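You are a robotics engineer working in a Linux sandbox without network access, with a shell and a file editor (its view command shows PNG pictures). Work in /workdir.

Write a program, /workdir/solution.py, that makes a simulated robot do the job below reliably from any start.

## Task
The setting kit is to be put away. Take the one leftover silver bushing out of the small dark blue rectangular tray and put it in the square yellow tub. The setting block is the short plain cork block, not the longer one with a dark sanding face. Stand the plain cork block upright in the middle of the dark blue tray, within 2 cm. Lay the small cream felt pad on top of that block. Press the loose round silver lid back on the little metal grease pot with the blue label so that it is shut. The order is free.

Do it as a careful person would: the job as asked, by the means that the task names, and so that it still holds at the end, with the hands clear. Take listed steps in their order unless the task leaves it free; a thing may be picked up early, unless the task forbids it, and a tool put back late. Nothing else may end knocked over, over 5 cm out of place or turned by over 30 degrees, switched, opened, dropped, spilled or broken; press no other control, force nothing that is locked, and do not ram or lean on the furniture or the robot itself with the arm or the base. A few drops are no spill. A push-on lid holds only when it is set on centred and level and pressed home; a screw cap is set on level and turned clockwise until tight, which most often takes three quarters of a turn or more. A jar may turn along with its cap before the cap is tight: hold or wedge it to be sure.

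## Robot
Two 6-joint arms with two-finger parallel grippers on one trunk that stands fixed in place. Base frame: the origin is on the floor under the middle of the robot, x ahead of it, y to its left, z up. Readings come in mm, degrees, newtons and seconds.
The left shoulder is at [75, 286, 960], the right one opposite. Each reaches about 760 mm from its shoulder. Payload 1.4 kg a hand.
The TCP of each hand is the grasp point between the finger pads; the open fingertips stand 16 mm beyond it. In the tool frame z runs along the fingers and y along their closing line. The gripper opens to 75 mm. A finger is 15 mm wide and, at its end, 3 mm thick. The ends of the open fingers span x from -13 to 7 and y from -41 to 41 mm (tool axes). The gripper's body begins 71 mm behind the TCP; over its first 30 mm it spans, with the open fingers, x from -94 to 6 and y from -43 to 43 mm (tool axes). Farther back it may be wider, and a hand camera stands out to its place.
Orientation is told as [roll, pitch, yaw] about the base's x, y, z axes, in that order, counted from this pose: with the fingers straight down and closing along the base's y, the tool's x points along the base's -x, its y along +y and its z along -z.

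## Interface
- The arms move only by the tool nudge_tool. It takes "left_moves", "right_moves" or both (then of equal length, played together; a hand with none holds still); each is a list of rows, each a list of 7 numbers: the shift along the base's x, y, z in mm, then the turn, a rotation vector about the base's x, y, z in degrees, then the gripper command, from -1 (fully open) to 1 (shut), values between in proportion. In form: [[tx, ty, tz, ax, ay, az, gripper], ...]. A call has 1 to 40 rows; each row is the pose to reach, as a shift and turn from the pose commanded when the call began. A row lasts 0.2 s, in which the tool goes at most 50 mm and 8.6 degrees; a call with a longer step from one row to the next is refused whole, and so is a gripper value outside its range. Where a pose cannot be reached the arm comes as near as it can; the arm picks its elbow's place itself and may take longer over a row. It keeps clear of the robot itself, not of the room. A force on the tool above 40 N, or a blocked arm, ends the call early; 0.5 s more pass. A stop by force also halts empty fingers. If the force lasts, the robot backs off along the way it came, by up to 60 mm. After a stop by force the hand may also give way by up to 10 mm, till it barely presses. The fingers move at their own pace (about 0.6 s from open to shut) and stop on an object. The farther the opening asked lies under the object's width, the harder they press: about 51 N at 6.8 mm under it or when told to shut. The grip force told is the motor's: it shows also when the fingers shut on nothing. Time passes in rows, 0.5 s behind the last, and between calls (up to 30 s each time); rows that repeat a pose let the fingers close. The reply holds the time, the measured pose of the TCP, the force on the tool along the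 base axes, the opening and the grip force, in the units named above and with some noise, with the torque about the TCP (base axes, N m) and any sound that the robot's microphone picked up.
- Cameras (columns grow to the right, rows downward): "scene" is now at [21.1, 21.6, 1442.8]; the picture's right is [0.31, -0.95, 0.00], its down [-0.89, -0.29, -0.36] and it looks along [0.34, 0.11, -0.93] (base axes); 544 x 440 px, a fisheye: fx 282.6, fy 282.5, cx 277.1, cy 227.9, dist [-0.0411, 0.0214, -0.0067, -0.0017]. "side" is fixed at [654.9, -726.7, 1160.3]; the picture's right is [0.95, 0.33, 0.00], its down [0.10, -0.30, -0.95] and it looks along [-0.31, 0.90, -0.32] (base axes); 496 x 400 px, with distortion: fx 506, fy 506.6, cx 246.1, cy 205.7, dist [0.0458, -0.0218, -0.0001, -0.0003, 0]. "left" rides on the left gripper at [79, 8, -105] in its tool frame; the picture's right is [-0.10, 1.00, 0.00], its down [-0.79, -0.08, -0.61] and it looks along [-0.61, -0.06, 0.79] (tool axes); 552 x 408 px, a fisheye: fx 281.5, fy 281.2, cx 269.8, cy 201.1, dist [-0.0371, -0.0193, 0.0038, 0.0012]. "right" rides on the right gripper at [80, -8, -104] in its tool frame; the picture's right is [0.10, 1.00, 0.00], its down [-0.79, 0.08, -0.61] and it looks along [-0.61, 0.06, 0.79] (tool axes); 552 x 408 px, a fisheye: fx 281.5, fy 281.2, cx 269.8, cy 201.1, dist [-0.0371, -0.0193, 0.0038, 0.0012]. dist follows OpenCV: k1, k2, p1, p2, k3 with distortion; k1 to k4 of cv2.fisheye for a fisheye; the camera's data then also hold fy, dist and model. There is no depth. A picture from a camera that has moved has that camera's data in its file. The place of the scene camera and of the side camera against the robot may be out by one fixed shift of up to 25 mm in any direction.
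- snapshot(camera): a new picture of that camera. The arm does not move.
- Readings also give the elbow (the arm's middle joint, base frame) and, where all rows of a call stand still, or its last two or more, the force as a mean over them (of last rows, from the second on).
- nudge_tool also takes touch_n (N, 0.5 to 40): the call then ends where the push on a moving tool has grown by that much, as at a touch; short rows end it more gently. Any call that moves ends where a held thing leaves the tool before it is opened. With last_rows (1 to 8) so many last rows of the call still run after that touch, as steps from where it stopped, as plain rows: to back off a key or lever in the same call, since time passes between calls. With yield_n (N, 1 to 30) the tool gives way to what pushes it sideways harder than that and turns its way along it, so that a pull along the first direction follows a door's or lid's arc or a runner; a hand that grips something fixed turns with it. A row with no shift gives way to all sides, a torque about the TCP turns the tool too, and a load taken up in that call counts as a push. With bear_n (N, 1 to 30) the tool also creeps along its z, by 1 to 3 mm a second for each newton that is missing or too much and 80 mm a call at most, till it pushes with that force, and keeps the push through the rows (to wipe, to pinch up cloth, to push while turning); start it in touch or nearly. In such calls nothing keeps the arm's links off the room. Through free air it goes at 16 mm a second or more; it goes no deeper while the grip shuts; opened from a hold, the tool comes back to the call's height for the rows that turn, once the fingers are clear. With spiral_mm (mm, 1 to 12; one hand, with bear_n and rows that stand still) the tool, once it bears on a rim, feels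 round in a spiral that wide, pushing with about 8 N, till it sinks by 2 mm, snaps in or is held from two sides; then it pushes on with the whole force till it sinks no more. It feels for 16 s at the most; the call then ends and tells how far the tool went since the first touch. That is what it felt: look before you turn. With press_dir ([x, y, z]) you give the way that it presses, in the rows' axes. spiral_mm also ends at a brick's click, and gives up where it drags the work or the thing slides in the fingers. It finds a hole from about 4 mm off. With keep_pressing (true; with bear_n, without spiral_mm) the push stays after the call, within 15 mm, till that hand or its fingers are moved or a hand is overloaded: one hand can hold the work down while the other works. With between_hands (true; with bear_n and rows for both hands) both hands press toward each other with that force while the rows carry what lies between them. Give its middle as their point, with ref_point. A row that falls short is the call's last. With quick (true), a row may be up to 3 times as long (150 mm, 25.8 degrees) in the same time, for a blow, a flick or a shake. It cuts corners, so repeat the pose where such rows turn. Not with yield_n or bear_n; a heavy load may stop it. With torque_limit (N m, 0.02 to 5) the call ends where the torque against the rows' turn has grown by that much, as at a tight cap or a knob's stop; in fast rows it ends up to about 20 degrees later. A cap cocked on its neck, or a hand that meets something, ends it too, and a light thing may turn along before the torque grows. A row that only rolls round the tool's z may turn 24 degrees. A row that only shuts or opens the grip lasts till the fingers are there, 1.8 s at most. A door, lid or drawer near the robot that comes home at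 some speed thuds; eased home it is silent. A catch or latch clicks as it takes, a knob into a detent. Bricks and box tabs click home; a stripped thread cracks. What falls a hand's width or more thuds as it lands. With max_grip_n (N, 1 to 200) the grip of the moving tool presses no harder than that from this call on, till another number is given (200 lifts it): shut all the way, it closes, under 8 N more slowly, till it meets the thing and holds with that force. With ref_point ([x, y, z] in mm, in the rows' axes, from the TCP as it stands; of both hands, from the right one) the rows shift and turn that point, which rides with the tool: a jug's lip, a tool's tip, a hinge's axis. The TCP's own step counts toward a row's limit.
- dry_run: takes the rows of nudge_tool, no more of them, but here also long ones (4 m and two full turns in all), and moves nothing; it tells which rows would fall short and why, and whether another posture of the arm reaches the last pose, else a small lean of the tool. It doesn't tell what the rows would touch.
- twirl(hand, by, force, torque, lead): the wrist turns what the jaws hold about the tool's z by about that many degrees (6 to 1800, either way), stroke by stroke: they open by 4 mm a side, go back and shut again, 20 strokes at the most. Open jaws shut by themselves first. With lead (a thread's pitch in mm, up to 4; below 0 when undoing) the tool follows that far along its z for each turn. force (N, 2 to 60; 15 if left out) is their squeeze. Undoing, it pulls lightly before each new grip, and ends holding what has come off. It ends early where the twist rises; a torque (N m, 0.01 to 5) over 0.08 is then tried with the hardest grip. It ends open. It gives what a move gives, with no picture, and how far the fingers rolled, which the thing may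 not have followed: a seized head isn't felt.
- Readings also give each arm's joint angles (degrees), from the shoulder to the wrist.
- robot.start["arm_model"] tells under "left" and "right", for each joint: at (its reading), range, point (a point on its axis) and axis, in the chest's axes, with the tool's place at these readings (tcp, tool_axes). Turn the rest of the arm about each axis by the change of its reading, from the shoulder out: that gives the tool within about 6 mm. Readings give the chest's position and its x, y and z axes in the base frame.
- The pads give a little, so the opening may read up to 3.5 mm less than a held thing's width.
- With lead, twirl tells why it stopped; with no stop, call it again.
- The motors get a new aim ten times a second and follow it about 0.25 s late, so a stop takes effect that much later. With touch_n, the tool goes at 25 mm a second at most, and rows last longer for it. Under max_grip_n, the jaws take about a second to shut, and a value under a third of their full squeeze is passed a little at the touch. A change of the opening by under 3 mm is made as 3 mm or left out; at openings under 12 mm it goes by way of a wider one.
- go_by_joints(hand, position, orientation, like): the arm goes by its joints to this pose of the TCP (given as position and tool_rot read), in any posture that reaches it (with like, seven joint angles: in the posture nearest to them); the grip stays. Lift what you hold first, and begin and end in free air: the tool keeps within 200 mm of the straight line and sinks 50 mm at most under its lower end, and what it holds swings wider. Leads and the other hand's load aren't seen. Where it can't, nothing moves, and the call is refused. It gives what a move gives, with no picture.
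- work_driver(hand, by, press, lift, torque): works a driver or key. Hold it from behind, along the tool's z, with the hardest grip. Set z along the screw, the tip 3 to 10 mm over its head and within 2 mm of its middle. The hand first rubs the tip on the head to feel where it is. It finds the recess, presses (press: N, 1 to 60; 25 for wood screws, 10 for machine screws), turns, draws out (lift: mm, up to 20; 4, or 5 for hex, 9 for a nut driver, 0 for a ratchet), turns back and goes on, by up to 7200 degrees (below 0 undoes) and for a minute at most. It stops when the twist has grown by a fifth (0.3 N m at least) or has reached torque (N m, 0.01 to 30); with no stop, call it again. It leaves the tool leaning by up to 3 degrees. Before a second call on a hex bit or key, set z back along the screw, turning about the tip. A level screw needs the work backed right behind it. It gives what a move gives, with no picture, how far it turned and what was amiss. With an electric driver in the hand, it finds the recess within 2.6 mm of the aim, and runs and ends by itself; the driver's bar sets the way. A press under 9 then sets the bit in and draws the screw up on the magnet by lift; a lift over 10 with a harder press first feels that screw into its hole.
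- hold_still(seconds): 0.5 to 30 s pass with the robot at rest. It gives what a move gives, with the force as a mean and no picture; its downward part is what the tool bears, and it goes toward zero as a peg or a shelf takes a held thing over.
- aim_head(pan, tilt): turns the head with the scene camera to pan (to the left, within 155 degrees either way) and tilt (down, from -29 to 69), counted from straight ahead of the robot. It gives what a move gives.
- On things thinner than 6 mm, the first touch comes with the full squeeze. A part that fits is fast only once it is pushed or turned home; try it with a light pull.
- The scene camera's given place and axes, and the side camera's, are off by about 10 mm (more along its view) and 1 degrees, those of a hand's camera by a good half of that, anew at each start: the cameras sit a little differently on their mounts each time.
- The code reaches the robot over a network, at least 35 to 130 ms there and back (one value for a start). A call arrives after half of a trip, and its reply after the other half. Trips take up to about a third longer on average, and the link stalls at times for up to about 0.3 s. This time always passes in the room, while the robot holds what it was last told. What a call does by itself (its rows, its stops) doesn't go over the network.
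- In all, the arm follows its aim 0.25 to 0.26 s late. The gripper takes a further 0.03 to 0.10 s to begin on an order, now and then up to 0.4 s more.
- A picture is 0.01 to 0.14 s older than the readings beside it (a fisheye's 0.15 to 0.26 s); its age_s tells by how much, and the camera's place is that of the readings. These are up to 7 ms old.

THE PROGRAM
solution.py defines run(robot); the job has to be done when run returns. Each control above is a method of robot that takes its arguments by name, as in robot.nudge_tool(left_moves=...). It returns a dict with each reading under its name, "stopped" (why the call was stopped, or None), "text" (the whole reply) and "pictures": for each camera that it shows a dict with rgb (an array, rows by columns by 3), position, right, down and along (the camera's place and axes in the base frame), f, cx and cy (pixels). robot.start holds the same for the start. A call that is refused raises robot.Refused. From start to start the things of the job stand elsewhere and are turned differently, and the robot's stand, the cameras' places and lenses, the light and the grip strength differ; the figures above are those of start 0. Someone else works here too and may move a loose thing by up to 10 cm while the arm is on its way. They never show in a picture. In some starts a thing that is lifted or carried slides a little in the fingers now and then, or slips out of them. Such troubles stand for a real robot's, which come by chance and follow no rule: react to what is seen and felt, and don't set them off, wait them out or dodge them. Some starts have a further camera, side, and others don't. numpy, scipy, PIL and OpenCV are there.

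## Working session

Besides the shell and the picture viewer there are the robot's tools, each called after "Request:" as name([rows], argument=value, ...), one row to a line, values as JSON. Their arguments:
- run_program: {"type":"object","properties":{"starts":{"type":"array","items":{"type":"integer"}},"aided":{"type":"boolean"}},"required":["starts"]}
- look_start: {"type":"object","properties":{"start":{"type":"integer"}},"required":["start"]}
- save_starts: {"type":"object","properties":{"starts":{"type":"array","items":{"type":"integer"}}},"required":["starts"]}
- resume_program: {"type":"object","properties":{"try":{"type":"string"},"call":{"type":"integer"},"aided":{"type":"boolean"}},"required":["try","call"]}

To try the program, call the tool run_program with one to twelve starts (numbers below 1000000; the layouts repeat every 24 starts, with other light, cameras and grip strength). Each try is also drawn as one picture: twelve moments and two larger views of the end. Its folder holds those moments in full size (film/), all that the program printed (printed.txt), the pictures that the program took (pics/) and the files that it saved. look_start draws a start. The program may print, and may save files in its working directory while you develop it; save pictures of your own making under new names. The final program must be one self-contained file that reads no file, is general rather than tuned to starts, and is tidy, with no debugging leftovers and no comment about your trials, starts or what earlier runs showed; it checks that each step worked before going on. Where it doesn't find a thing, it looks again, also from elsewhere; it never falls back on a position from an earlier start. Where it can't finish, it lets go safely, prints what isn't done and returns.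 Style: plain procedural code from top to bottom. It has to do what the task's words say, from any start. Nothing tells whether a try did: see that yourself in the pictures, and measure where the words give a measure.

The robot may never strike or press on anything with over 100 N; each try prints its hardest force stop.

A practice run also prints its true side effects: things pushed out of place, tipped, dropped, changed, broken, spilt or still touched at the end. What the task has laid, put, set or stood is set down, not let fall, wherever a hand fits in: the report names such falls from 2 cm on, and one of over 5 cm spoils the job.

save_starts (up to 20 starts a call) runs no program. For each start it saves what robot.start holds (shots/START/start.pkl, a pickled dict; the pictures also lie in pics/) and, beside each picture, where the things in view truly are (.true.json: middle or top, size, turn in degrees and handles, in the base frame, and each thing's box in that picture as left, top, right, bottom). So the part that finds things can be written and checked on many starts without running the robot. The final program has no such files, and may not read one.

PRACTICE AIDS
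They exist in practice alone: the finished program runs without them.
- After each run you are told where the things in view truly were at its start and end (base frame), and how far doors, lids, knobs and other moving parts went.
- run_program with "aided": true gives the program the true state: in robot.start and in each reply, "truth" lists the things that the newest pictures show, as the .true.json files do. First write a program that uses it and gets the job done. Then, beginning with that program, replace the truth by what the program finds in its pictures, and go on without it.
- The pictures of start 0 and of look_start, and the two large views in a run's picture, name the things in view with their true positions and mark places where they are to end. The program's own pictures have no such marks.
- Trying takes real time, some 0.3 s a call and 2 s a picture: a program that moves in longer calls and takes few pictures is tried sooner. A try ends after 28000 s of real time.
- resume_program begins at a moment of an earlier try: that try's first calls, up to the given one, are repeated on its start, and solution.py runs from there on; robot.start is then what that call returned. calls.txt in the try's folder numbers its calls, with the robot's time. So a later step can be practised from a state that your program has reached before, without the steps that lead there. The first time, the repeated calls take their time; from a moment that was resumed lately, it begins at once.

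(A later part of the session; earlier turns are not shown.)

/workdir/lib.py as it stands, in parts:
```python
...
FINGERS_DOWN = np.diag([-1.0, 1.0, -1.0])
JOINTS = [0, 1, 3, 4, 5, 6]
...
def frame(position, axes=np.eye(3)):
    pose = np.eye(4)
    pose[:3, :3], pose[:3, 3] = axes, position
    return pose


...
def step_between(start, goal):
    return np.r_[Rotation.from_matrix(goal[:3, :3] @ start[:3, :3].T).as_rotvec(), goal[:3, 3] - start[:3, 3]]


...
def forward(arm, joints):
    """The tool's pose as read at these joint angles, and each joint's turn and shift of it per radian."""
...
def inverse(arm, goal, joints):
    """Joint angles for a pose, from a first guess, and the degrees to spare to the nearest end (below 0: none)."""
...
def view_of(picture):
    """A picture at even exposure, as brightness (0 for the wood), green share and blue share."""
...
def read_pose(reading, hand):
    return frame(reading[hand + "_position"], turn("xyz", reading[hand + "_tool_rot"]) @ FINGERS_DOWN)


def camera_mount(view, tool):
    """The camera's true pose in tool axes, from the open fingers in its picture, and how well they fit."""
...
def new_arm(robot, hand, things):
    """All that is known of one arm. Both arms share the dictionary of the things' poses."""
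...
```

View /workdir/runs/007_start0/film.png

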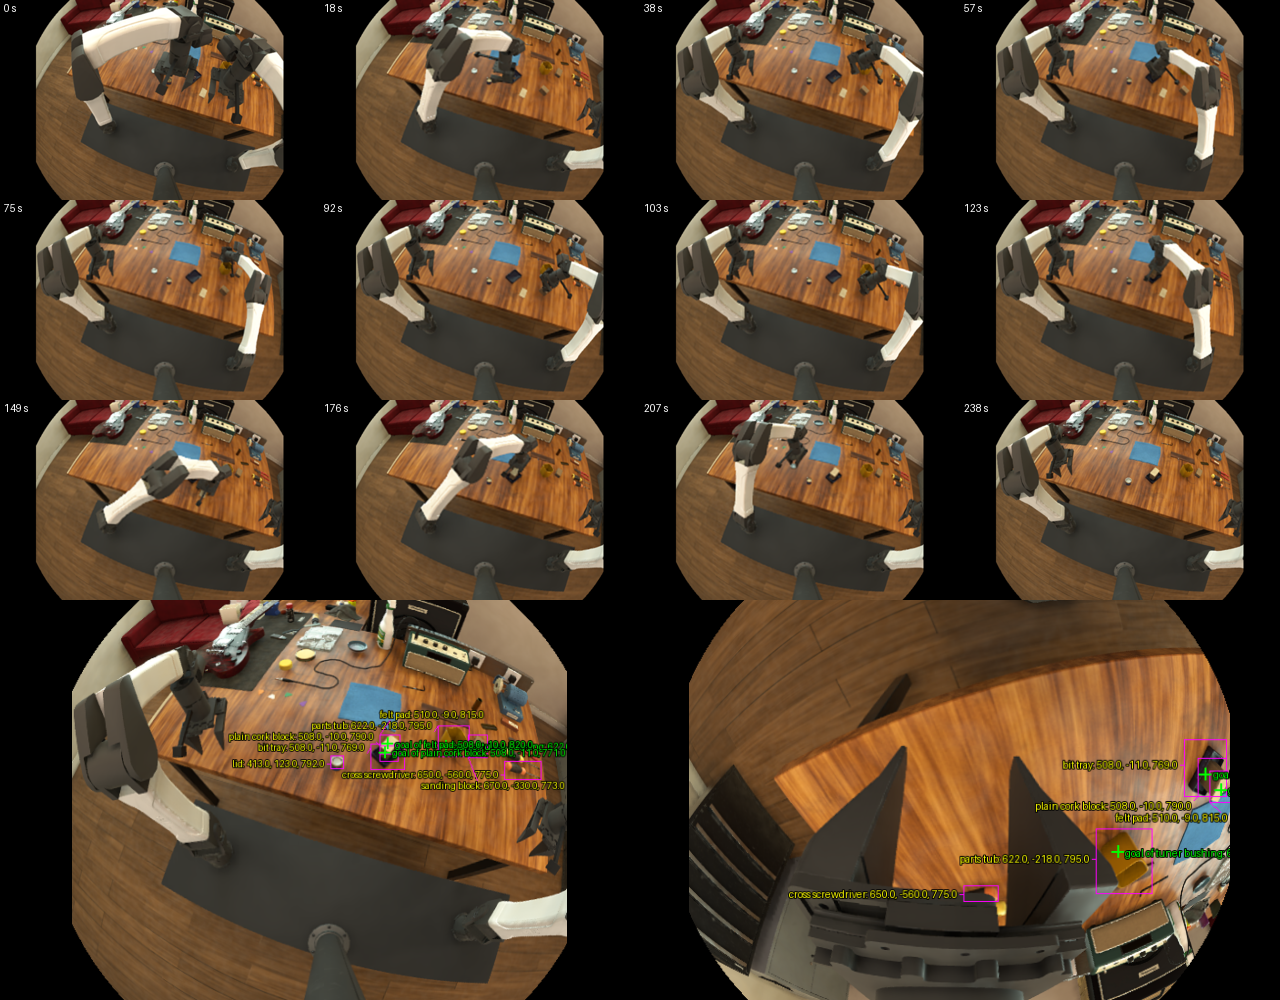

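```bash
cd /workdir; cat > show.py <<'E'
import sys,glob,cv2,pickle,numpy as np
run=glob.glob(f'runs/{sys.argv[1]}*')[0];a,b=int(sys.argv[2]),int(sys.argv[3]);cols=int(sys.argv[4]) if len(sys.argv)>4 else 3
fs=[f for f in sorted(glob.glob(run+'/pics/*.png')) if a<=int(f.split('/')[-1].split('_')[0])<=b]
ims=[]
for f in fs:
    im=cv2.resize(cv2.imread(f),(552,408));g=np.percentile(im[...,2],80)
    if g<110: im=np.uint8(np.clip(im*(150/g),0,255))
    ims.append(cv2.putText(im,f.split('/')[-1],(5,15),0,.5,(0,255,0)))
while len(ims)%cols: ims.append(ims[0]*0)
cv2.imwrite('/tmp/m.png',np.vstack([np.hstack(ims[i:i+cols]) for i in range(0,len(ims),cols)]))
E
cat > calls.py <<'E'
import sys,glob,pickle,numpy as np
np.set_printoptions(precision=1,suppress=True,linewidth=220)
run=glob.glob(f'runs/{sys.argv[1]}*')[0];a,b=int(sys.argv[2]),int(sys.argv[3]);L=pickle.load(open(run+'/log.pkl','rb'))['log']
last={}
for i,(n,args,r,st) in enumerate(L):
    ch=[]
    for t in r.get('truth') or []:
        v=(*t['centre'],t['yaw'],t['tilt'])
        if t['name'] in last and last[t['name']]!=v: ch.append((t['name'],v))
        last[t['name']]=v
    if not a<=i<=b: continue
    if n=='nudge_tool':
        h='left' if 'left_moves' in args else 'right';m=args[h+'_moves']
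        extra=[l for l in r['text'].split('\n') if not l.startswith(('time','left','right','chest','head','truth'))]
        print(i,r['time'],h[0],len(m),np.array(m[-1]),{k:v for k,v in args.items() if 'moves' not in k} or '',r[h+'_position'],r[h+'_tool_rot'],'F',r[h+'_ft_force'],'w',r[h+'_gripper_width'],r[h+'_grip_force'],r['stopped'] or '',extra or '',ch or '')
    else: print(i,n,args,ch or '')
E
python3 calls.py 007 52 85; python3 show.py 007 55 82
```

```text
Traceback (most recent call last):
  File "/workdir/calls.py", line 8, in <module>
    v=(*t['centre'],t['yaw'],t['tilt'])
                    ~^^^^^^^
KeyError: 'yaw'
```

View /tmp/m.png

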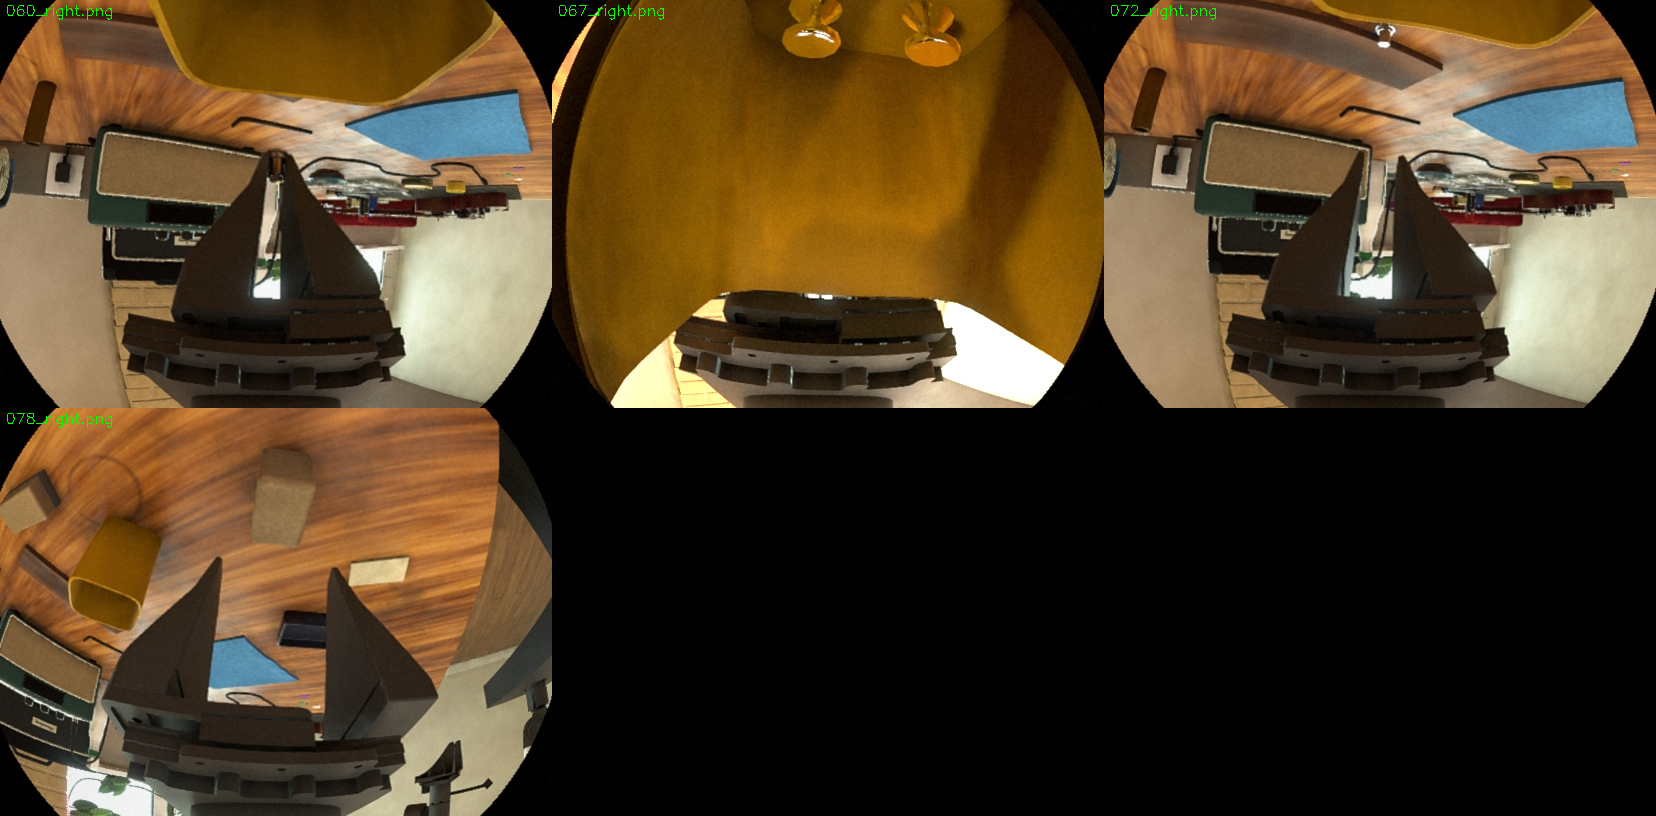

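```bash
cd /workdir; export OMP_NUM_THREADS=1; sed -i "s/v=(\*t\['centre'\],t\['yaw'\],t\['tilt'\])/v=(*t.get('centre',[]),t.get('yaw'),t.get('tilt'))/" calls.py; python3 calls.py 007 158 200; python3 show.py 007 155 200; cat > t_mount.py <<'E'
import pickle,numpy as np
from lib import *
np.set_printoptions(precision=2,suppress=True,linewidth=200)
R={'left':[],'right':[]}
for s in range(80):
    st=pickle.load(open(f'shots/{s}/start.pkl','rb'))
    for c in R:
        v=view_of(st['pictures'][c]);tool=read_pose(st,c)
        m,sup=camera_mount(v,tool);R[c].append(np.r_[step_between(np.linalg.inv(tool)@v['pose'],m)*[57,57,57,1,1,1],sup])
for c in R: print(c,np.mean(R[c],0),np.std(R[c],0),np.abs(R[c]).max(0))
E
python3 t_mount.py
```

```text
158 snapshot {'camera': 'left'} [('guitar pick', (631.0, 308.0, 761.0, 60.0, 0)), ('guitar pick', (659.0, 378.0, 761.0, 10.0, 0)), ('guitar pick', (633.0, 434.0, 761.0, -40.0, 0)), ('guitar pick', (648.0, 491.0, 761.0, -90.0, 0))]
159 191.4 l 2 [-0.4  0.4 -4.5  0.1 -0.2 -0.  -0.6]  [470.8, 229.4, 788.9] [-0.4, -10.1, -14.1] F [-1.9, -1.3, 1.6] w 58.0 0.2   [('guitar pick', (631.0, 308.0, 761.0, 60.0, 0)), ('guitar pick', (659.0, 378.0, 761.0, 10.0, 0)), ('guitar pick', (633.0, 434.0, 761.0, -40.0, 0)), ('guitar pick', (648.0, 491.0, 761.0, -90.0, 0))]
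160 192.3 l 2 [-1.4  0.3 -3.   0.1 -0.  -0.1 -0.6]  [471.1, 229.1, 784.9] [-0.1, -10.3, -14.2] F [0.6, 0.3, 1.5] w 58.0 0.1   [('guitar pick', (631.0, 308.0, 761.0, 60.0, 0)), ('guitar pick', (659.0, 378.0, 761.0, 10.0, 0)), ('guitar pick', (633.0, 434.0, 761.0, -40.0, 0)), ('guitar pick', (648.0, 491.0, 761.0, -90.0, 0))]
161 193.3 l 2 [-1.7  0.6  1.  -0.1  0.2 -0.1 -0.6]  [468.3, 230.0, 783.4] [-0.2, -9.9, -14.2] F [1.6, -0.7, 0.5] w 58.0 0.0   [('guitar pick', (631.0, 308.0, 761.0, 60.0, 0)), ('guitar pick', (659.0, 378.0, 761.0, 10.0, 0)), ('guitar pick', (633.0, 434.0, 761.0, -40.0, 0)), ('guitar pick', (648.0, 491.0, 761.0, -90.0, 0))]
162 194.3 l 2 [ 1.1 -0.3  2.5 -0.1 -0.2 -0.  -0.6]  [468.3, 230.2, 783.5] [-0.2, -9.9, -14.2] F [0.5, -0.6, 0.3] w 58.0 0.1   [('guitar pick', (631.0, 308.0, 761.0, 60.0, 0)), ('guitar pick', (659.0, 378.0, 761.0, 10.0, 0)), ('guitar pick', (633.0, 434.0, 761.0, -40.0, 0)), ('guitar pick', (648.0, 491.0, 761.0, -90.0, 0))]
163 195.3 l 2 [ 1.1 -0.5  2.4 -0.1 -0.2 -0.  -0.6]  [467.3, 230.5, 784.5] [-0.3, -9.5, -14.1] F [-1.4, -0.4, -1.2] w 58.0 0.1   [('guitar pick', (631.0, 308.0, 761.0, 60.0, 0)), ('guitar pick', (659.0, 378.0, 761.0, 10.0, 0)), ('guitar pick', (633.0, 434.0, 761.0, -40.0, 0)), ('guitar pick', (648.0, 491.0, 761.0, -90.0, 0))]
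164 196.5 l 3 [  2.1  -0.8 -10.6  -0.1  -0.6  -0.1  -0.6]  [475.0, 229.4, 782.2] [-0.1, -11.3, -14.5] F [-0.5, 0.1, 2.6] w 58.0 0.1   [('guitar pick', (631.0, 308.0, 761.0, 60.0, 0)), ('guitar pick', (659.0, 378.0, 761.0, 10.0, 0)), ('guitar pick', (633.0, 434.0, 761.0, -40.0, 0)), ('guitar pick', (648.0, 491.0, 761.0, -90.0, 0))]
165 197.7 l 3 [-5.5  0.3 -8.2  0.2  1.2  0.2 -0.6]  [471.5, 229.9, 776.5] [-0.2, -10.6, -14.3] F [-0.6, 0.1, 4.1] w 58.0 0.0   [('guitar pick', (631.0, 308.0, 761.0, 60.0, 0)), ('guitar pick', (659.0, 378.0, 761.0, 10.0, 0)), ('guitar pick', (633.0, 434.0, 761.0, -40.0, 0)), ('guitar pick', (648.0, 491.0, 761.0, -90.0, 0))]
166 198.6 l 2 [-2.  -0.2 -2.6  0.1  0.5  0.1 -0.6]  [471.4, 229.7, 776.3] [-0.3, -10.5, -14.3] F [-4.1, 0.9, 4.9] w 57.8 0.2   [('guitar pick', (631.0, 308.0, 761.0, 60.0, 0)), ('guitar pick', (659.0, 378.0, 761.0, 10.0, 0)), ('guitar pick', (633.0, 434.0, 761.0, -40.0, 0)), ('guitar pick', (648.0, 491.0, 761.0, -90.0, 0))]
167 199.6 l 2 [-1.9  0.  -2.4  0.1  0.4  0.1 -0.6]  [470.8, 228.5, 776.3] [-0.2, -10.4, -14.2] F [-2.3, 0.6, 4.8] w 57.8 0.1   [('guitar pick', (631.0, 308.0, 761.0, 60.0, 0)), ('guitar pick', (659.0, 378.0, 761.0, 10.0, 0)), ('guitar pick', (633.0, 434.0, 761.0, -40.0, 0)), ('guitar pick', (648.0, 491.0, 761.0, -90.0, 0))]
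168 200.6 l 2 [-1.3  1.2 -2.4  0.   0.3 -0.  -0.6]  [470.9, 229.0, 776.1] [-0.3, -10.4, -14.1] F [2.7, -1.4, 6.8] w 57.8 0.1   [('guitar pick', (631.0, 308.0, 761.0, 60.0, 0)), ('guitar pick', (659.0, 378.0, 761.0, 10.0, 0)), ('guitar pick', (633.0, 434.0, 761.0, -40.0, 0)), ('guitar pick', (648.0, 491.0, 761.0, -90.0, 0))]
169 201.8 l 2 [0. 0. 0. 0. 0. 0. 1.] {'max_grip_n': 200} [471.3, 229.5, 775.9] [-0.4, -10.4, -14.1] F [2.5, -0.5, 5.2] w 36.9 51.2   [('guitar pick', (631.0, 308.0, 761.0, 60.0, 0)), ('guitar pick', (659.0, 378.0, 761.0, 10.0, 0)), ('guitar pick', (633.0, 434.0, 761.0, -40.0, 0)), ('guitar pick', (648.0, 491.0, 761.0, -90.0, 0))]
170 203.0 l 3 [0. 0. 0. 0. 0. 0. 1.]  [471.3, 229.5, 775.8] [-0.4, -10.4, -14.1] F [1.9, 0.3, 7.2] w 36.9 51.0   [('guitar pick', (631.0, 308.0, 761.0, 60.0, 0)), ('guitar pick', (659.0, 378.0, 761.0, 10.0, 0)), ('guitar pick', (633.0, 434.0, 761.0, -40.0, 0)), ('guitar pick', (648.0, 491.0, 761.0, -90.0, 0))]
171 snapshot {'camera': 'left'} [('guitar pick', (631.0, 308.0, 761.0, 60.0, 0)), ('guitar pick', (659.0, 378.0, 761.0, 10.0, 0)), ('guitar pick', (633.0, 434.0, 761.0, -40.0, 0)), ('guitar pick', (648.0, 491.0, 761.0, -90.0, 0))]
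172 204.4 l 3 [ 0.  0. 30.  0.  0.  0.  1.]  [457.4, 231.6, 783.1] [-0.6, -7.5, -14.1] F [2.6, -1.8, -2.0] w 36.9 50.8   [('lid', (456.0, 233.0, 771.0, -90.0, 3)), ('guitar pick', (631.0, 308.0, 761.0, 60.0, 0)), ('guitar pick', (659.0, 378.0, 761.0, 10.0, 0)), ('guitar pick', (633.0, 434.0, 761.0, -40.0, 0)), ('guitar pick', (648.0, 491.0, 761.0, -90.0, 0))]
173 205.6 l 3 [13.7 -2.1 22.6 -0.5 -2.9  0.   1. ]  [469.4, 230.4, 804.1] [-0.4, -9.8, -14.0] F [1.0, 0.4, -1.8] w 36.9 50.7   [('lid', (468.0, 231.0, 792.0, -90.0, 1)), ('guitar pick', (631.0, 308.0, 761.0, 60.0, 0)), ('guitar pick', (659.0, 378.0, 761.0, 10.0, 0)), ('guitar pick', (633.0, 434.0, 761.0, -40.0, 0)), ('guitar pick', (648.0, 491.0, 761.0, -90.0, 0))]
174 snapshot {'camera': 'left'} [('guitar pick', (631.0, 308.0, 761.0, 60.0, 0)), ('guitar pick', (659.0, 378.0, 761.0, 10.0, 0)), ('guitar pick', (633.0, 434.0, 761.0, -40.0, 0)), ('guitar pick', (648.0, 491.0, 761.0, -90.0, 0))]
175 207.0 l 3 [ 0.   0.  25.1  0.   0.   0.   1. ]  [470.1, 229.2, 829.1] [-0.4, -9.9, -14.1] F [-0.7, 0.1, -3.1] w 36.9 50.5   [('lid', (468.0, 231.0, 817.0, -90.0, 1)), ('guitar pick', (631.0, 308.0, 761.0, 60.0, 0)), ('guitar pick', (659.0, 378.0, 761.0, 10.0, 0)), ('guitar pick', (633.0, 434.0, 761.0, -40.0, 0)), ('guitar pick', (648.0, 491.0, 761.0, -90.0, 0))]
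176 209.0 l 7 [ -50.5 -110.5   18.3   -0.3   -0.4   -7.1    1. ]  [423.2, 118.3, 851.6] [-0.6, -11.1, -21.1] F [4.1, -1.2, -0.7] w 36.9 51.0   [('lid', (423.0, 121.0, 839.0, -98.0, 1)), ('guitar pick', (631.0, 308.0, 761.0, 60.0, 0)), ('guitar pick', (659.0, 378.0, 761.0, 10.0, 0)), ('guitar pick', (633.0, 434.0, 761.0, -40.0, 0)), ('guitar pick', (648.0, 491.0, 761.0, -90.0, 0))]
177 210.0 l 2 [-3.5  0.3 -4.2  0.3  0.6 -0.   1. ]  [419.1, 119.4, 848.9] [-0.7, -10.6, -21.1] F [7.9, -3.2, -0.8] w 36.9 50.7   [('lid', (419.0, 123.0, 836.0, -97.0, 0)), ('guitar pick', (631.0, 308.0, 761.0, 60.0, 0)), ('guitar pick', (659.0, 378.0, 761.0, 10.0, 0)), ('guitar pick', (633.0, 434.0, 761.0, -40.0, 0)), ('guitar pick', (648.0, 491.0, 761.0, -90.0, 0))]
178 snapshot {'camera': 'left'} [('guitar pick', (631.0, 308.0, 761.0, 60.0, 0)), ('guitar pick', (659.0, 378.0, 761.0, 10.0, 0)), ('guitar pick', (633.0, 434.0, 761.0, -40.0, 0)), ('guitar pick', (648.0, 491.0, 761.0, -90.0, 0))]
179 211.4 l 3 [ -0.1  -0.8 -27.6   0.1   0.2  -0.    1. ]  [422.5, 117.7, 830.2] [-0.6, -11.5, -21.2] F [0.1, 0.9, 1.8] w 36.9 51.2   [('lid', (422.0, 121.0, 818.0, -97.0, 1)), ('guitar pick', (631.0, 308.0, 761.0, 60.0, 0)), ('guitar pick', (659.0, 378.0, 761.0, 10.0, 0)), ('guitar pick', (633.0, 434.0, 761.0, -40.0, 0)), ('guitar pick', (648.0, 491.0, 761.0, -90.0, 0))]
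180 212.4 l 2 [-3.4  1.  -8.9  0.3  1.1  0.1  1. ]  [418.8, 119.0, 820.9] [-0.6, -10.4, -21.2] F [2.8, -1.2, 1.4] w 36.9 50.9   [('lid', (419.0, 123.0, 809.0, -98.0, 0)), ('guitar pick', (631.0, 308.0, 761.0, 60.0, 0)), ('guitar pick', (659.0, 378.0, 761.0, 10.0, 0)), ('guitar pick', (633.0, 434.0, 761.0, -40.0, 0)), ('guitar pick', (648.0, 491.0, 761.0, -90.0, 0))]
181 snapshot {'camera': 'left'} [('lid', (418.0, 123.0, 809.0, -98.0, 0)), ('guitar pick', (631.0, 308.0, 761.0, 60.0, 0)), ('guitar pick', (659.0, 378.0, 761.0, 10.0, 0)), ('guitar pick', (633.0, 434.0, 761.0, -40.0, 0)), ('guitar pick', (648.0, 491.0, 761.0, -90.0, 0))]
182 214.1 l 4 [ 0.4 -0.8 -9.5 -0.1  0.   0.   1. ]  [419.6, 119.1, 811.2] [-0.6, -10.3, -21.1] F [-0.6, 0.9, 1.3] w 36.9 51.2   [('lid', (419.0, 122.0, 799.0, -97.0, 0)), ('guitar pick', (631.0, 308.0, 761.0, 60.0, 0)), ('guitar pick', (659.0, 378.0, 761.0, 10.0, 0)), ('guitar pick', (633.0, 434.0, 761.0, -40.0, 0)), ('guitar pick', (648.0, 491.0, 761.0, -90.0, 0))]
183 215.1 l 2 [-0.3 -0.8  0.2 -0.1 -0.  -0.   1. ]  [419.4, 118.7, 811.1] [-0.6, -10.3, -21.1] F [1.0, 0.7, 1.7] w 36.9 50.8   [('guitar pick', (631.0, 308.0, 761.0, 60.0, 0)), ('guitar pick', (659.0, 378.0, 761.0, 10.0, 0)), ('guitar pick', (633.0, 434.0, 761.0, -40.0, 0)), ('guitar pick', (648.0, 491.0, 761.0, -90.0, 0))]
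184 snapshot {'camera': 'left'} [('guitar pick', (631.0, 308.0, 761.0, 60.0, 0)), ('guitar pick', (659.0, 378.0, 761.0, 10.0, 0)), ('guitar pick', (633.0, 434.0, 761.0, -40.0, 0)), ('guitar pick', (648.0, 491.0, 761.0, -90.0, 0))]
185 216.5 l 3 [ 0.  0. -3.  0.  0.  0.  1.]  [419.6, 117.9, 809.9] [-0.7, -10.4, -21.1] F [-0.3, 0.8, 1.8] w 36.9 51.0   [('grease pot', (420.0, 121.0, 777.0, 113.0, 0)), ('lid', (420.0, 122.0, 798.0, -97.0, 0)), ('guitar pick', (631.0, 308.0, 761.0, 60.0, 0)), ('guitar pick', (659.0, 378.0, 761.0, 10.0, 0)), ('guitar pick', (633.0, 434.0, 761.0, -40.0, 0)), ('guitar pick', (648.0, 491.0, 761.0, -90.0, 0))]
186 217.7 l 3 [ 0.  0. -3.  0.  0.  0.  1.]  [420.0, 117.6, 809.7] [-0.7, -10.5, -21.1] F [-1.1, 0.4, 2.8] w 36.9 51.1   [('grease pot', (420.0, 121.0, 777.0, 113.0, 1)), ('lid', (420.0, 121.0, 798.0, -97.0, 0)), ('guitar pick', (631.0, 308.0, 761.0, 60.0, 0)), ('guitar pick', (659.0, 378.0, 761.0, 10.0, 0)), ('guitar pick', (633.0, 434.0, 761.0, -40.0, 0)), ('guitar pick', (648.0, 491.0, 761.0, -90.0, 0))]
187 218.9 l 3 [ 0.  0. -3.  0.  0.  0.  1.]  [420.8, 115.8, 806.8] [-1.0, -10.9, -21.1] F [-0.2, 0.4, 2.1] w 36.9 50.7   [('grease pot', (421.0, 119.0, 776.0, 113.0, 0)), ('lid', (421.0, 119.0, 795.0, -98.0, 1)), ('guitar pick', (631.0, 308.0, 761.0, 60.0, 0)), ('guitar pick', (659.0, 378.0, 761.0, 10.0, 0)), ('guitar pick', (633.0, 434.0, 761.0, -40.0, 0)), ('guitar pick', (648.0, 491.0, 761.0, -90.0, 0))]
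188 220.1 l 3 [ 0.  0. -3.  0.  0.  0.  1.]  [420.8, 115.6, 805.0] [-1.0, -10.9, -21.1] F [0.6, 0.2, 5.8] w 36.9 51.3   [('lid', (421.0, 119.0, 793.0, -98.0, 1)), ('guitar pick', (631.0, 308.0, 761.0, 60.0, 0)), ('guitar pick', (659.0, 378.0, 761.0, 10.0, 0)), ('guitar pick', (633.0, 434.0, 761.0, -40.0, 0)), ('guitar pick', (648.0, 491.0, 761.0, -90.0, 0))]
189 221.2 l 3 [ 0.  0. -3.  0.  0.  0.  1.]  [421.1, 115.8, 804.9] [-1.0, -10.9, -21.1] F [-0.2, 0.2, 6.0] w 36.9 51.2   [('guitar pick', (631.0, 308.0, 761.0, 60.0, 0)), ('guitar pick', (659.0, 378.0, 761.0, 10.0, 0)), ('guitar pick', (633.0, 434.0, 761.0, -40.0, 0)), ('guitar pick', (648.0, 491.0, 761.0, -90.0, 0))]
190 222.4 l 3 [ 0.  0. -3.  0.  0.  0.  1.]  [421.3, 115.7, 804.7] [-1.0, -10.9, -21.1] F [-0.4, -0.4, 6.7] w 36.9 50.6   [('guitar pick', (631.0, 308.0, 761.0, 60.0, 0)), ('guitar pick', (659.0, 378.0, 761.0, 10.0, 0)), ('guitar pick', (633.0, 434.0, 761.0, -40.0, 0)), ('guitar pick', (648.0, 491.0, 761.0, -90.0, 0))]
191 snapshot {'camera': 'left'} [('guitar pick', (631.0, 308.0, 761.0, 60.0, 0)), ('guitar pick', (659.0, 378.0, 761.0, 10.0, 0)), ('guitar pick', (633.0, 434.0, 761.0, -40.0, 0)), ('guitar pick', (648.0, 491.0, 761.0, -90.0, 0))]
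192 224.8 l 8 [0. 0. 0. 0. 0. 0. 1.] {'bear_n': 10, 'press_dir': [0, 0, -1]} [421.5, 115.9, 803.3] [-0.9, -11.0, -21.1] F [-1.0, 1.1, 12.4] w 36.9 50.9  ['heard: snap'] [('lid', (421.0, 119.0, 792.0, -98.0, 1)), ('guitar pick', (631.0, 308.0, 761.0, 60.0, 0)), ('guitar pick', (659.0, 378.0, 761.0, 10.0, 0)), ('guitar pick', (633.0, 434.0, 761.0, -40.0, 0)), ('guitar pick', (648.0, 491.0, 761.0, -90.0, 0))]
193 227.0 l 8 [0. 0. 0. 0. 0. 0. 1.] {'bear_n': 20, 'press_dir': [0, 0, -1]} [421.8, 115.6, 802.1] [-0.9, -11.1, -21.1] F [-3.9, 2.3, 19.2] w 36.9 51.0   [('lid', (421.0, 119.0, 792.0, -98.0, 0)), ('guitar pick', (631.0, 308.0, 761.0, 60.0, 0)), ('guitar pick', (659.0, 378.0, 761.0, 10.0, 0)), ('guitar pick', (633.0, 434.0, 761.0, -40.0, 0)), ('guitar pick', (648.0, 491.0, 761.0, -90.0, 0))]
194 229.2 l 8 [0. 0. 0. 0. 0. 0. 1.] {'bear_n': 30, 'press_dir': [0, 0, -1]} [422.5, 115.2, 800.7] [-0.9, -11.2, -21.1] F [-6.4, 4.1, 28.8] w 36.9 50.8   [('grease pot', (422.0, 119.0, 776.0, 113.0, 0)), ('lid', (422.0, 119.0, 792.0, -98.0, 0)), ('guitar pick', (631.0, 308.0, 761.0, 60.0, 0)), ('guitar pick', (659.0, 378.0, 761.0, 10.0, 0)), ('guitar pick', (633.0, 434.0, 761.0, -40.0, 0)), ('guitar pick', (648.0, 491.0, 761.0, -90.0, 0))]
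195 snapshot {'camera': 'left'} [('guitar pick', (631.0, 308.0, 761.0, 60.0, 0)), ('guitar pick', (659.0, 378.0, 761.0, 10.0, 0)), ('guitar pick', (633.0, 434.0, 761.0, -40.0, 0)), ('guitar pick', (648.0, 491.0, 761.0, -90.0, 0))]
196 231.5 l 2 [ 0.   0.   0.   0.   0.   0.  -0.6] {'max_grip_n': 200} [414.6, 119.9, 805.2] [-0.8, -9.1, -21.1] F [-1.5, 2.2, 0.1] w 58.9 0.1   [('grease pot', (413.0, 123.0, 776.0, 113.0, 0)), ('lid', (413.0, 123.0, 792.0, -98.0, 0)), ('guitar pick', (631.0, 308.0, 761.0, 60.0, 0)), ('guitar pick', (659.0, 378.0, 761.0, 10.0, 0)), ('guitar pick', (633.0, 434.0, 761.0, -40.0, 0)), ('guitar pick', (648.0, 491.0, 761.0, -90.0, 0))]
197 232.9 l 4 [ 0.   0.  55.   0.   0.   0.  -0.6]  [411.5, 120.2, 785.7] [-0.6, -8.3, -21.2] F [0.4, 0.5, -2.9] w 58.9 0.1   [('guitar pick', (631.0, 308.0, 761.0, 60.0, 0)), ('guitar pick', (659.0, 378.0, 761.0, 10.0, 0)), ('guitar pick', (633.0, 434.0, 761.0, -40.0, 0)), ('guitar pick', (648.0, 491.0, 761.0, -90.0, 0))]
198 234.3 l 4 [ 3.1 -0.3 74.3 -0.5 -0.7  0.1 -0.6]  [416.6, 119.0, 862.9] [-0.7, -9.5, -21.0] F [2.7, -0.3, -2.0] w 58.9 0.0   [('guitar pick', (631.0, 308.0, 761.0, 60.0, 0)), ('guitar pick', (659.0, 378.0, 761.0, 10.0, 0)), ('guitar pick', (633.0, 434.0, 761.0, -40.0, 0)), ('guitar pick', (648.0, 491.0, 761.0, -90.0, 0))]
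199 snapshot {'camera': 'left'} [('guitar pick', (631.0, 308.0, 761.0, 60.0, 0)), ('guitar pick', (659.0, 378.0, 761.0, 10.0, 0)), ('guitar pick', (633.0, 434.0, 761.0, -40.0, 0)), ('guitar pick', (648.0, 491.0, 761.0, -90.0, 0))]
200 237.8 l 13 [-143.9  290.8   71.6    0.1    9.7   46.6   -0.6]  [277.5, 409.6, 940.3] [-0.3, -1.0, 25.7] F [3.4, 1.3, 1.2] w 58.9 0.1   [('guitar pick', (633.0, 434.0, 761.0, -40.0, 0)), ('guitar pick', (631.0, 308.0, 761.0, 60.0, 0)), ('guitar pick', (648.0, 491.0, 761.0, -90.0, 0)), ('guitar pick', (659.0, 378.0, 761.0, 10.0, 0))]
left [-0.12  0.07  0.04  0.53  0.36  1.67  0.97] [0.24 0.2  0.17 5.19 3.84 5.74 0.02] [ 0.7   0.58  0.46 18.03  9.71 14.28  1.  ]
right [-0.18  0.16  0.   -0.58 -0.6   3.42  0.98] [0.22 0.18 0.17 4.86 3.81 5.42 0.02] [ 0.93  0.87  0.48 11.43  9.84 14.68  1.  ]
```

View /tmp/m.png

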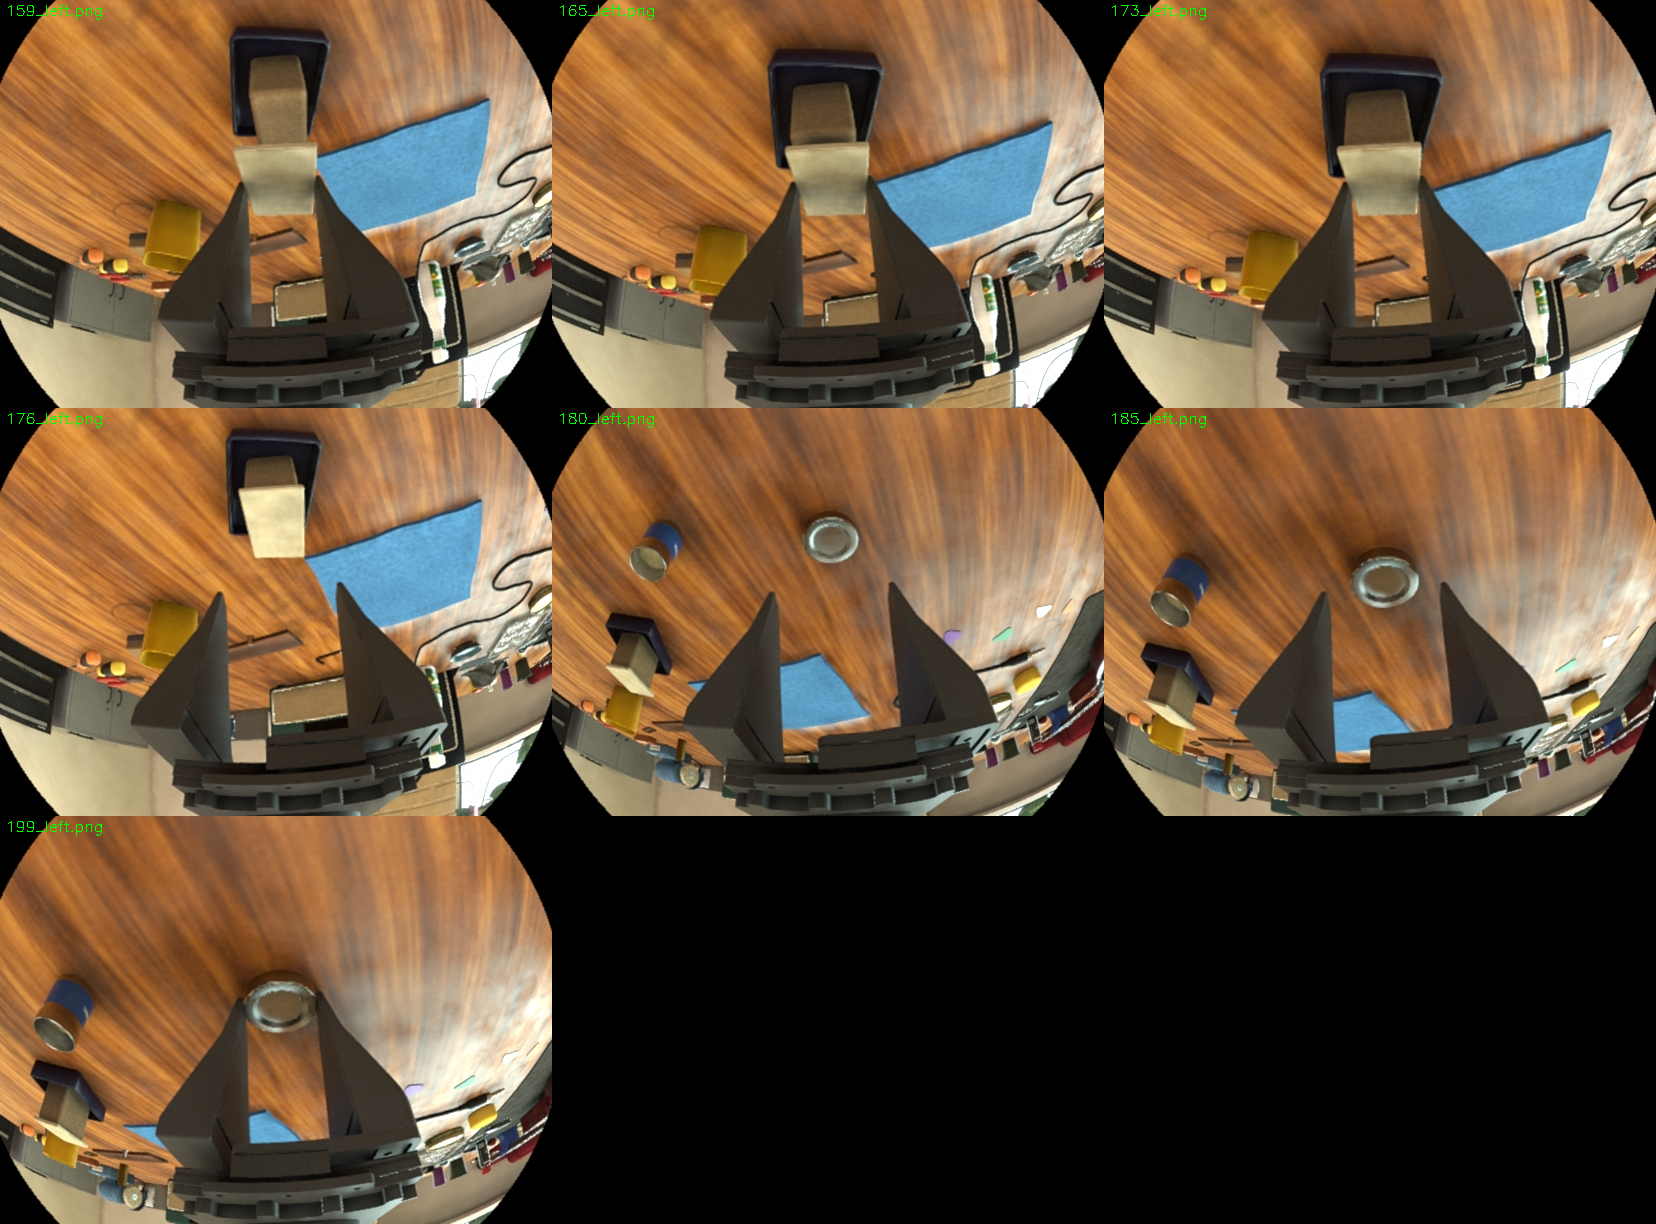

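```bash
cd /workdir; export OMP_NUM_THREADS=1; cat > t_lag.py <<'E'
import pickle,types,numpy as np
from lib import *
np.set_printoptions(precision=2,suppress=True,linewidth=200)
import matplotlib; matplotlib.use('Agg')
E
python3 -c "import matplotlib" ; cat > t_lag.py <<'E'
import pickle,types,numpy as np,cv2
from lib import *
np.set_printoptions(precision=2,suppress=True,linewidth=200)
im=np.full((6*200,6*260,3),255,np.uint8);row=0
for run in(2,12,15):
    L=pickle.load(open(f'runs/004_start{run}/log.pkl','rb'))
    for h in('right','left'):
        arm=new_arm(types.SimpleNamespace(start=L[0][1]),h,{});D=[];prev=None;pc=None
        for t,r,c in L:
            if t!='move': continue
            cmd=frame(c[h][0],c[h][1]@FINGERS_DOWN)
            q=inverse(arm,read_pose(r,h),r[h+'_joint angles'])[0];qc=inverse(arm,cmd,q)[0]
            if prev is not None and not np.allclose(cmd,pc): D.append(((q-prev)[JOINTS],(qc-q)[JOINTS],np.abs(forward(arm,q)[1][5])))
            prev=q;pc=cmd
        dq,lag,lev=map(np.array,zip(*D))
        up=[lag[dq[:,j]>.4,j] for j in range(6)];dn=[lag[dq[:,j]<-.4,j] for j in range(6)]
        print(run,h,'up',np.array([np.mean(u) for u in up]),np.array([np.std(u) for u in up]),'down',np.array([np.mean(u) for u in dn]),np.array([np.std(u) for u in dn]))
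        for j in range(6):
            cv2.line(im,(j*260,row*200+100),(j*260+255,row*200+100),(200,200,200));cv2.line(im,(j*260+130,row*200),(j*260+130,row*200+195),(200,200,200))
            for a,b,l in zip(dq[:,j],lag[:,j],lev[:,1]): cv2.circle(im,(int(j*260+130+np.arcsinh(a*4)*19),int(row*200+100-b*70)),2,(int(np.clip(500-l,0,255)),0,int(np.clip(l-250,0,255))),-1)
        row+=1
cv2.imwrite('/tmp/m.png',im)
E
python3 t_lag.py
```

```text
2 right up [0.11 0.55 0.23 0.44 0.41 0.31] [0.14 0.42 0.34 0.31 0.12 0.14] down [-0.15 -0.58 -0.69 -0.11 -0.34 -0.23] [0.07 0.37 0.27 0.21 0.05 0.11]
2 left up [0.27 0.47 0.4  0.2  0.3  0.32] [0.13 0.28 0.4  0.31 0.09 0.16] down [-0.23 -0.74 -0.3  -0.23 -0.42 -0.27] [0.11 0.18 0.42 0.36 0.09 0.12]
12 right up [0.19 0.61 0.16 0.24 0.27 0.43] [0.15 0.35 0.42 0.38 0.28 0.11] down [-0.14 -0.51 -0.58 -0.14 -0.18 -0.36] [0.17 0.44 0.27 0.37 0.1  0.24]
12 left up [0.25 0.59 0.17 0.23 0.08 0.28] [0.12 0.16 0.37 0.28 0.11 0.15] down [-0.21 -0.45 -0.35 -0.12 -0.28 -0.4 ] [0.13 0.56 0.47 0.29 0.13 0.15]
15 right up [0.18 0.72 0.14 0.33 0.25 0.41] [0.12 0.31 0.53 0.3  0.13 0.19] down [-0.14 -0.3  -0.54 -0.13 -0.16 -0.35] [0.16 0.65 0.33 0.45 0.07 0.2 ]
15 left up [0.33 0.66 0.09 0.37 0.17 0.58] [0.13 0.44 0.26 0.31 0.39 0.23] down [ 0.01 -0.54 -0.72 -0.15 -0.18 -0.18] [0.16 0.15 0.39 0.24 0.12 0.14]Traceback (most recent call last):
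  File "<string>", line 1, in <module>
    import matplotlib
ModuleNotFoundError: No module named 'matplotlib'
```

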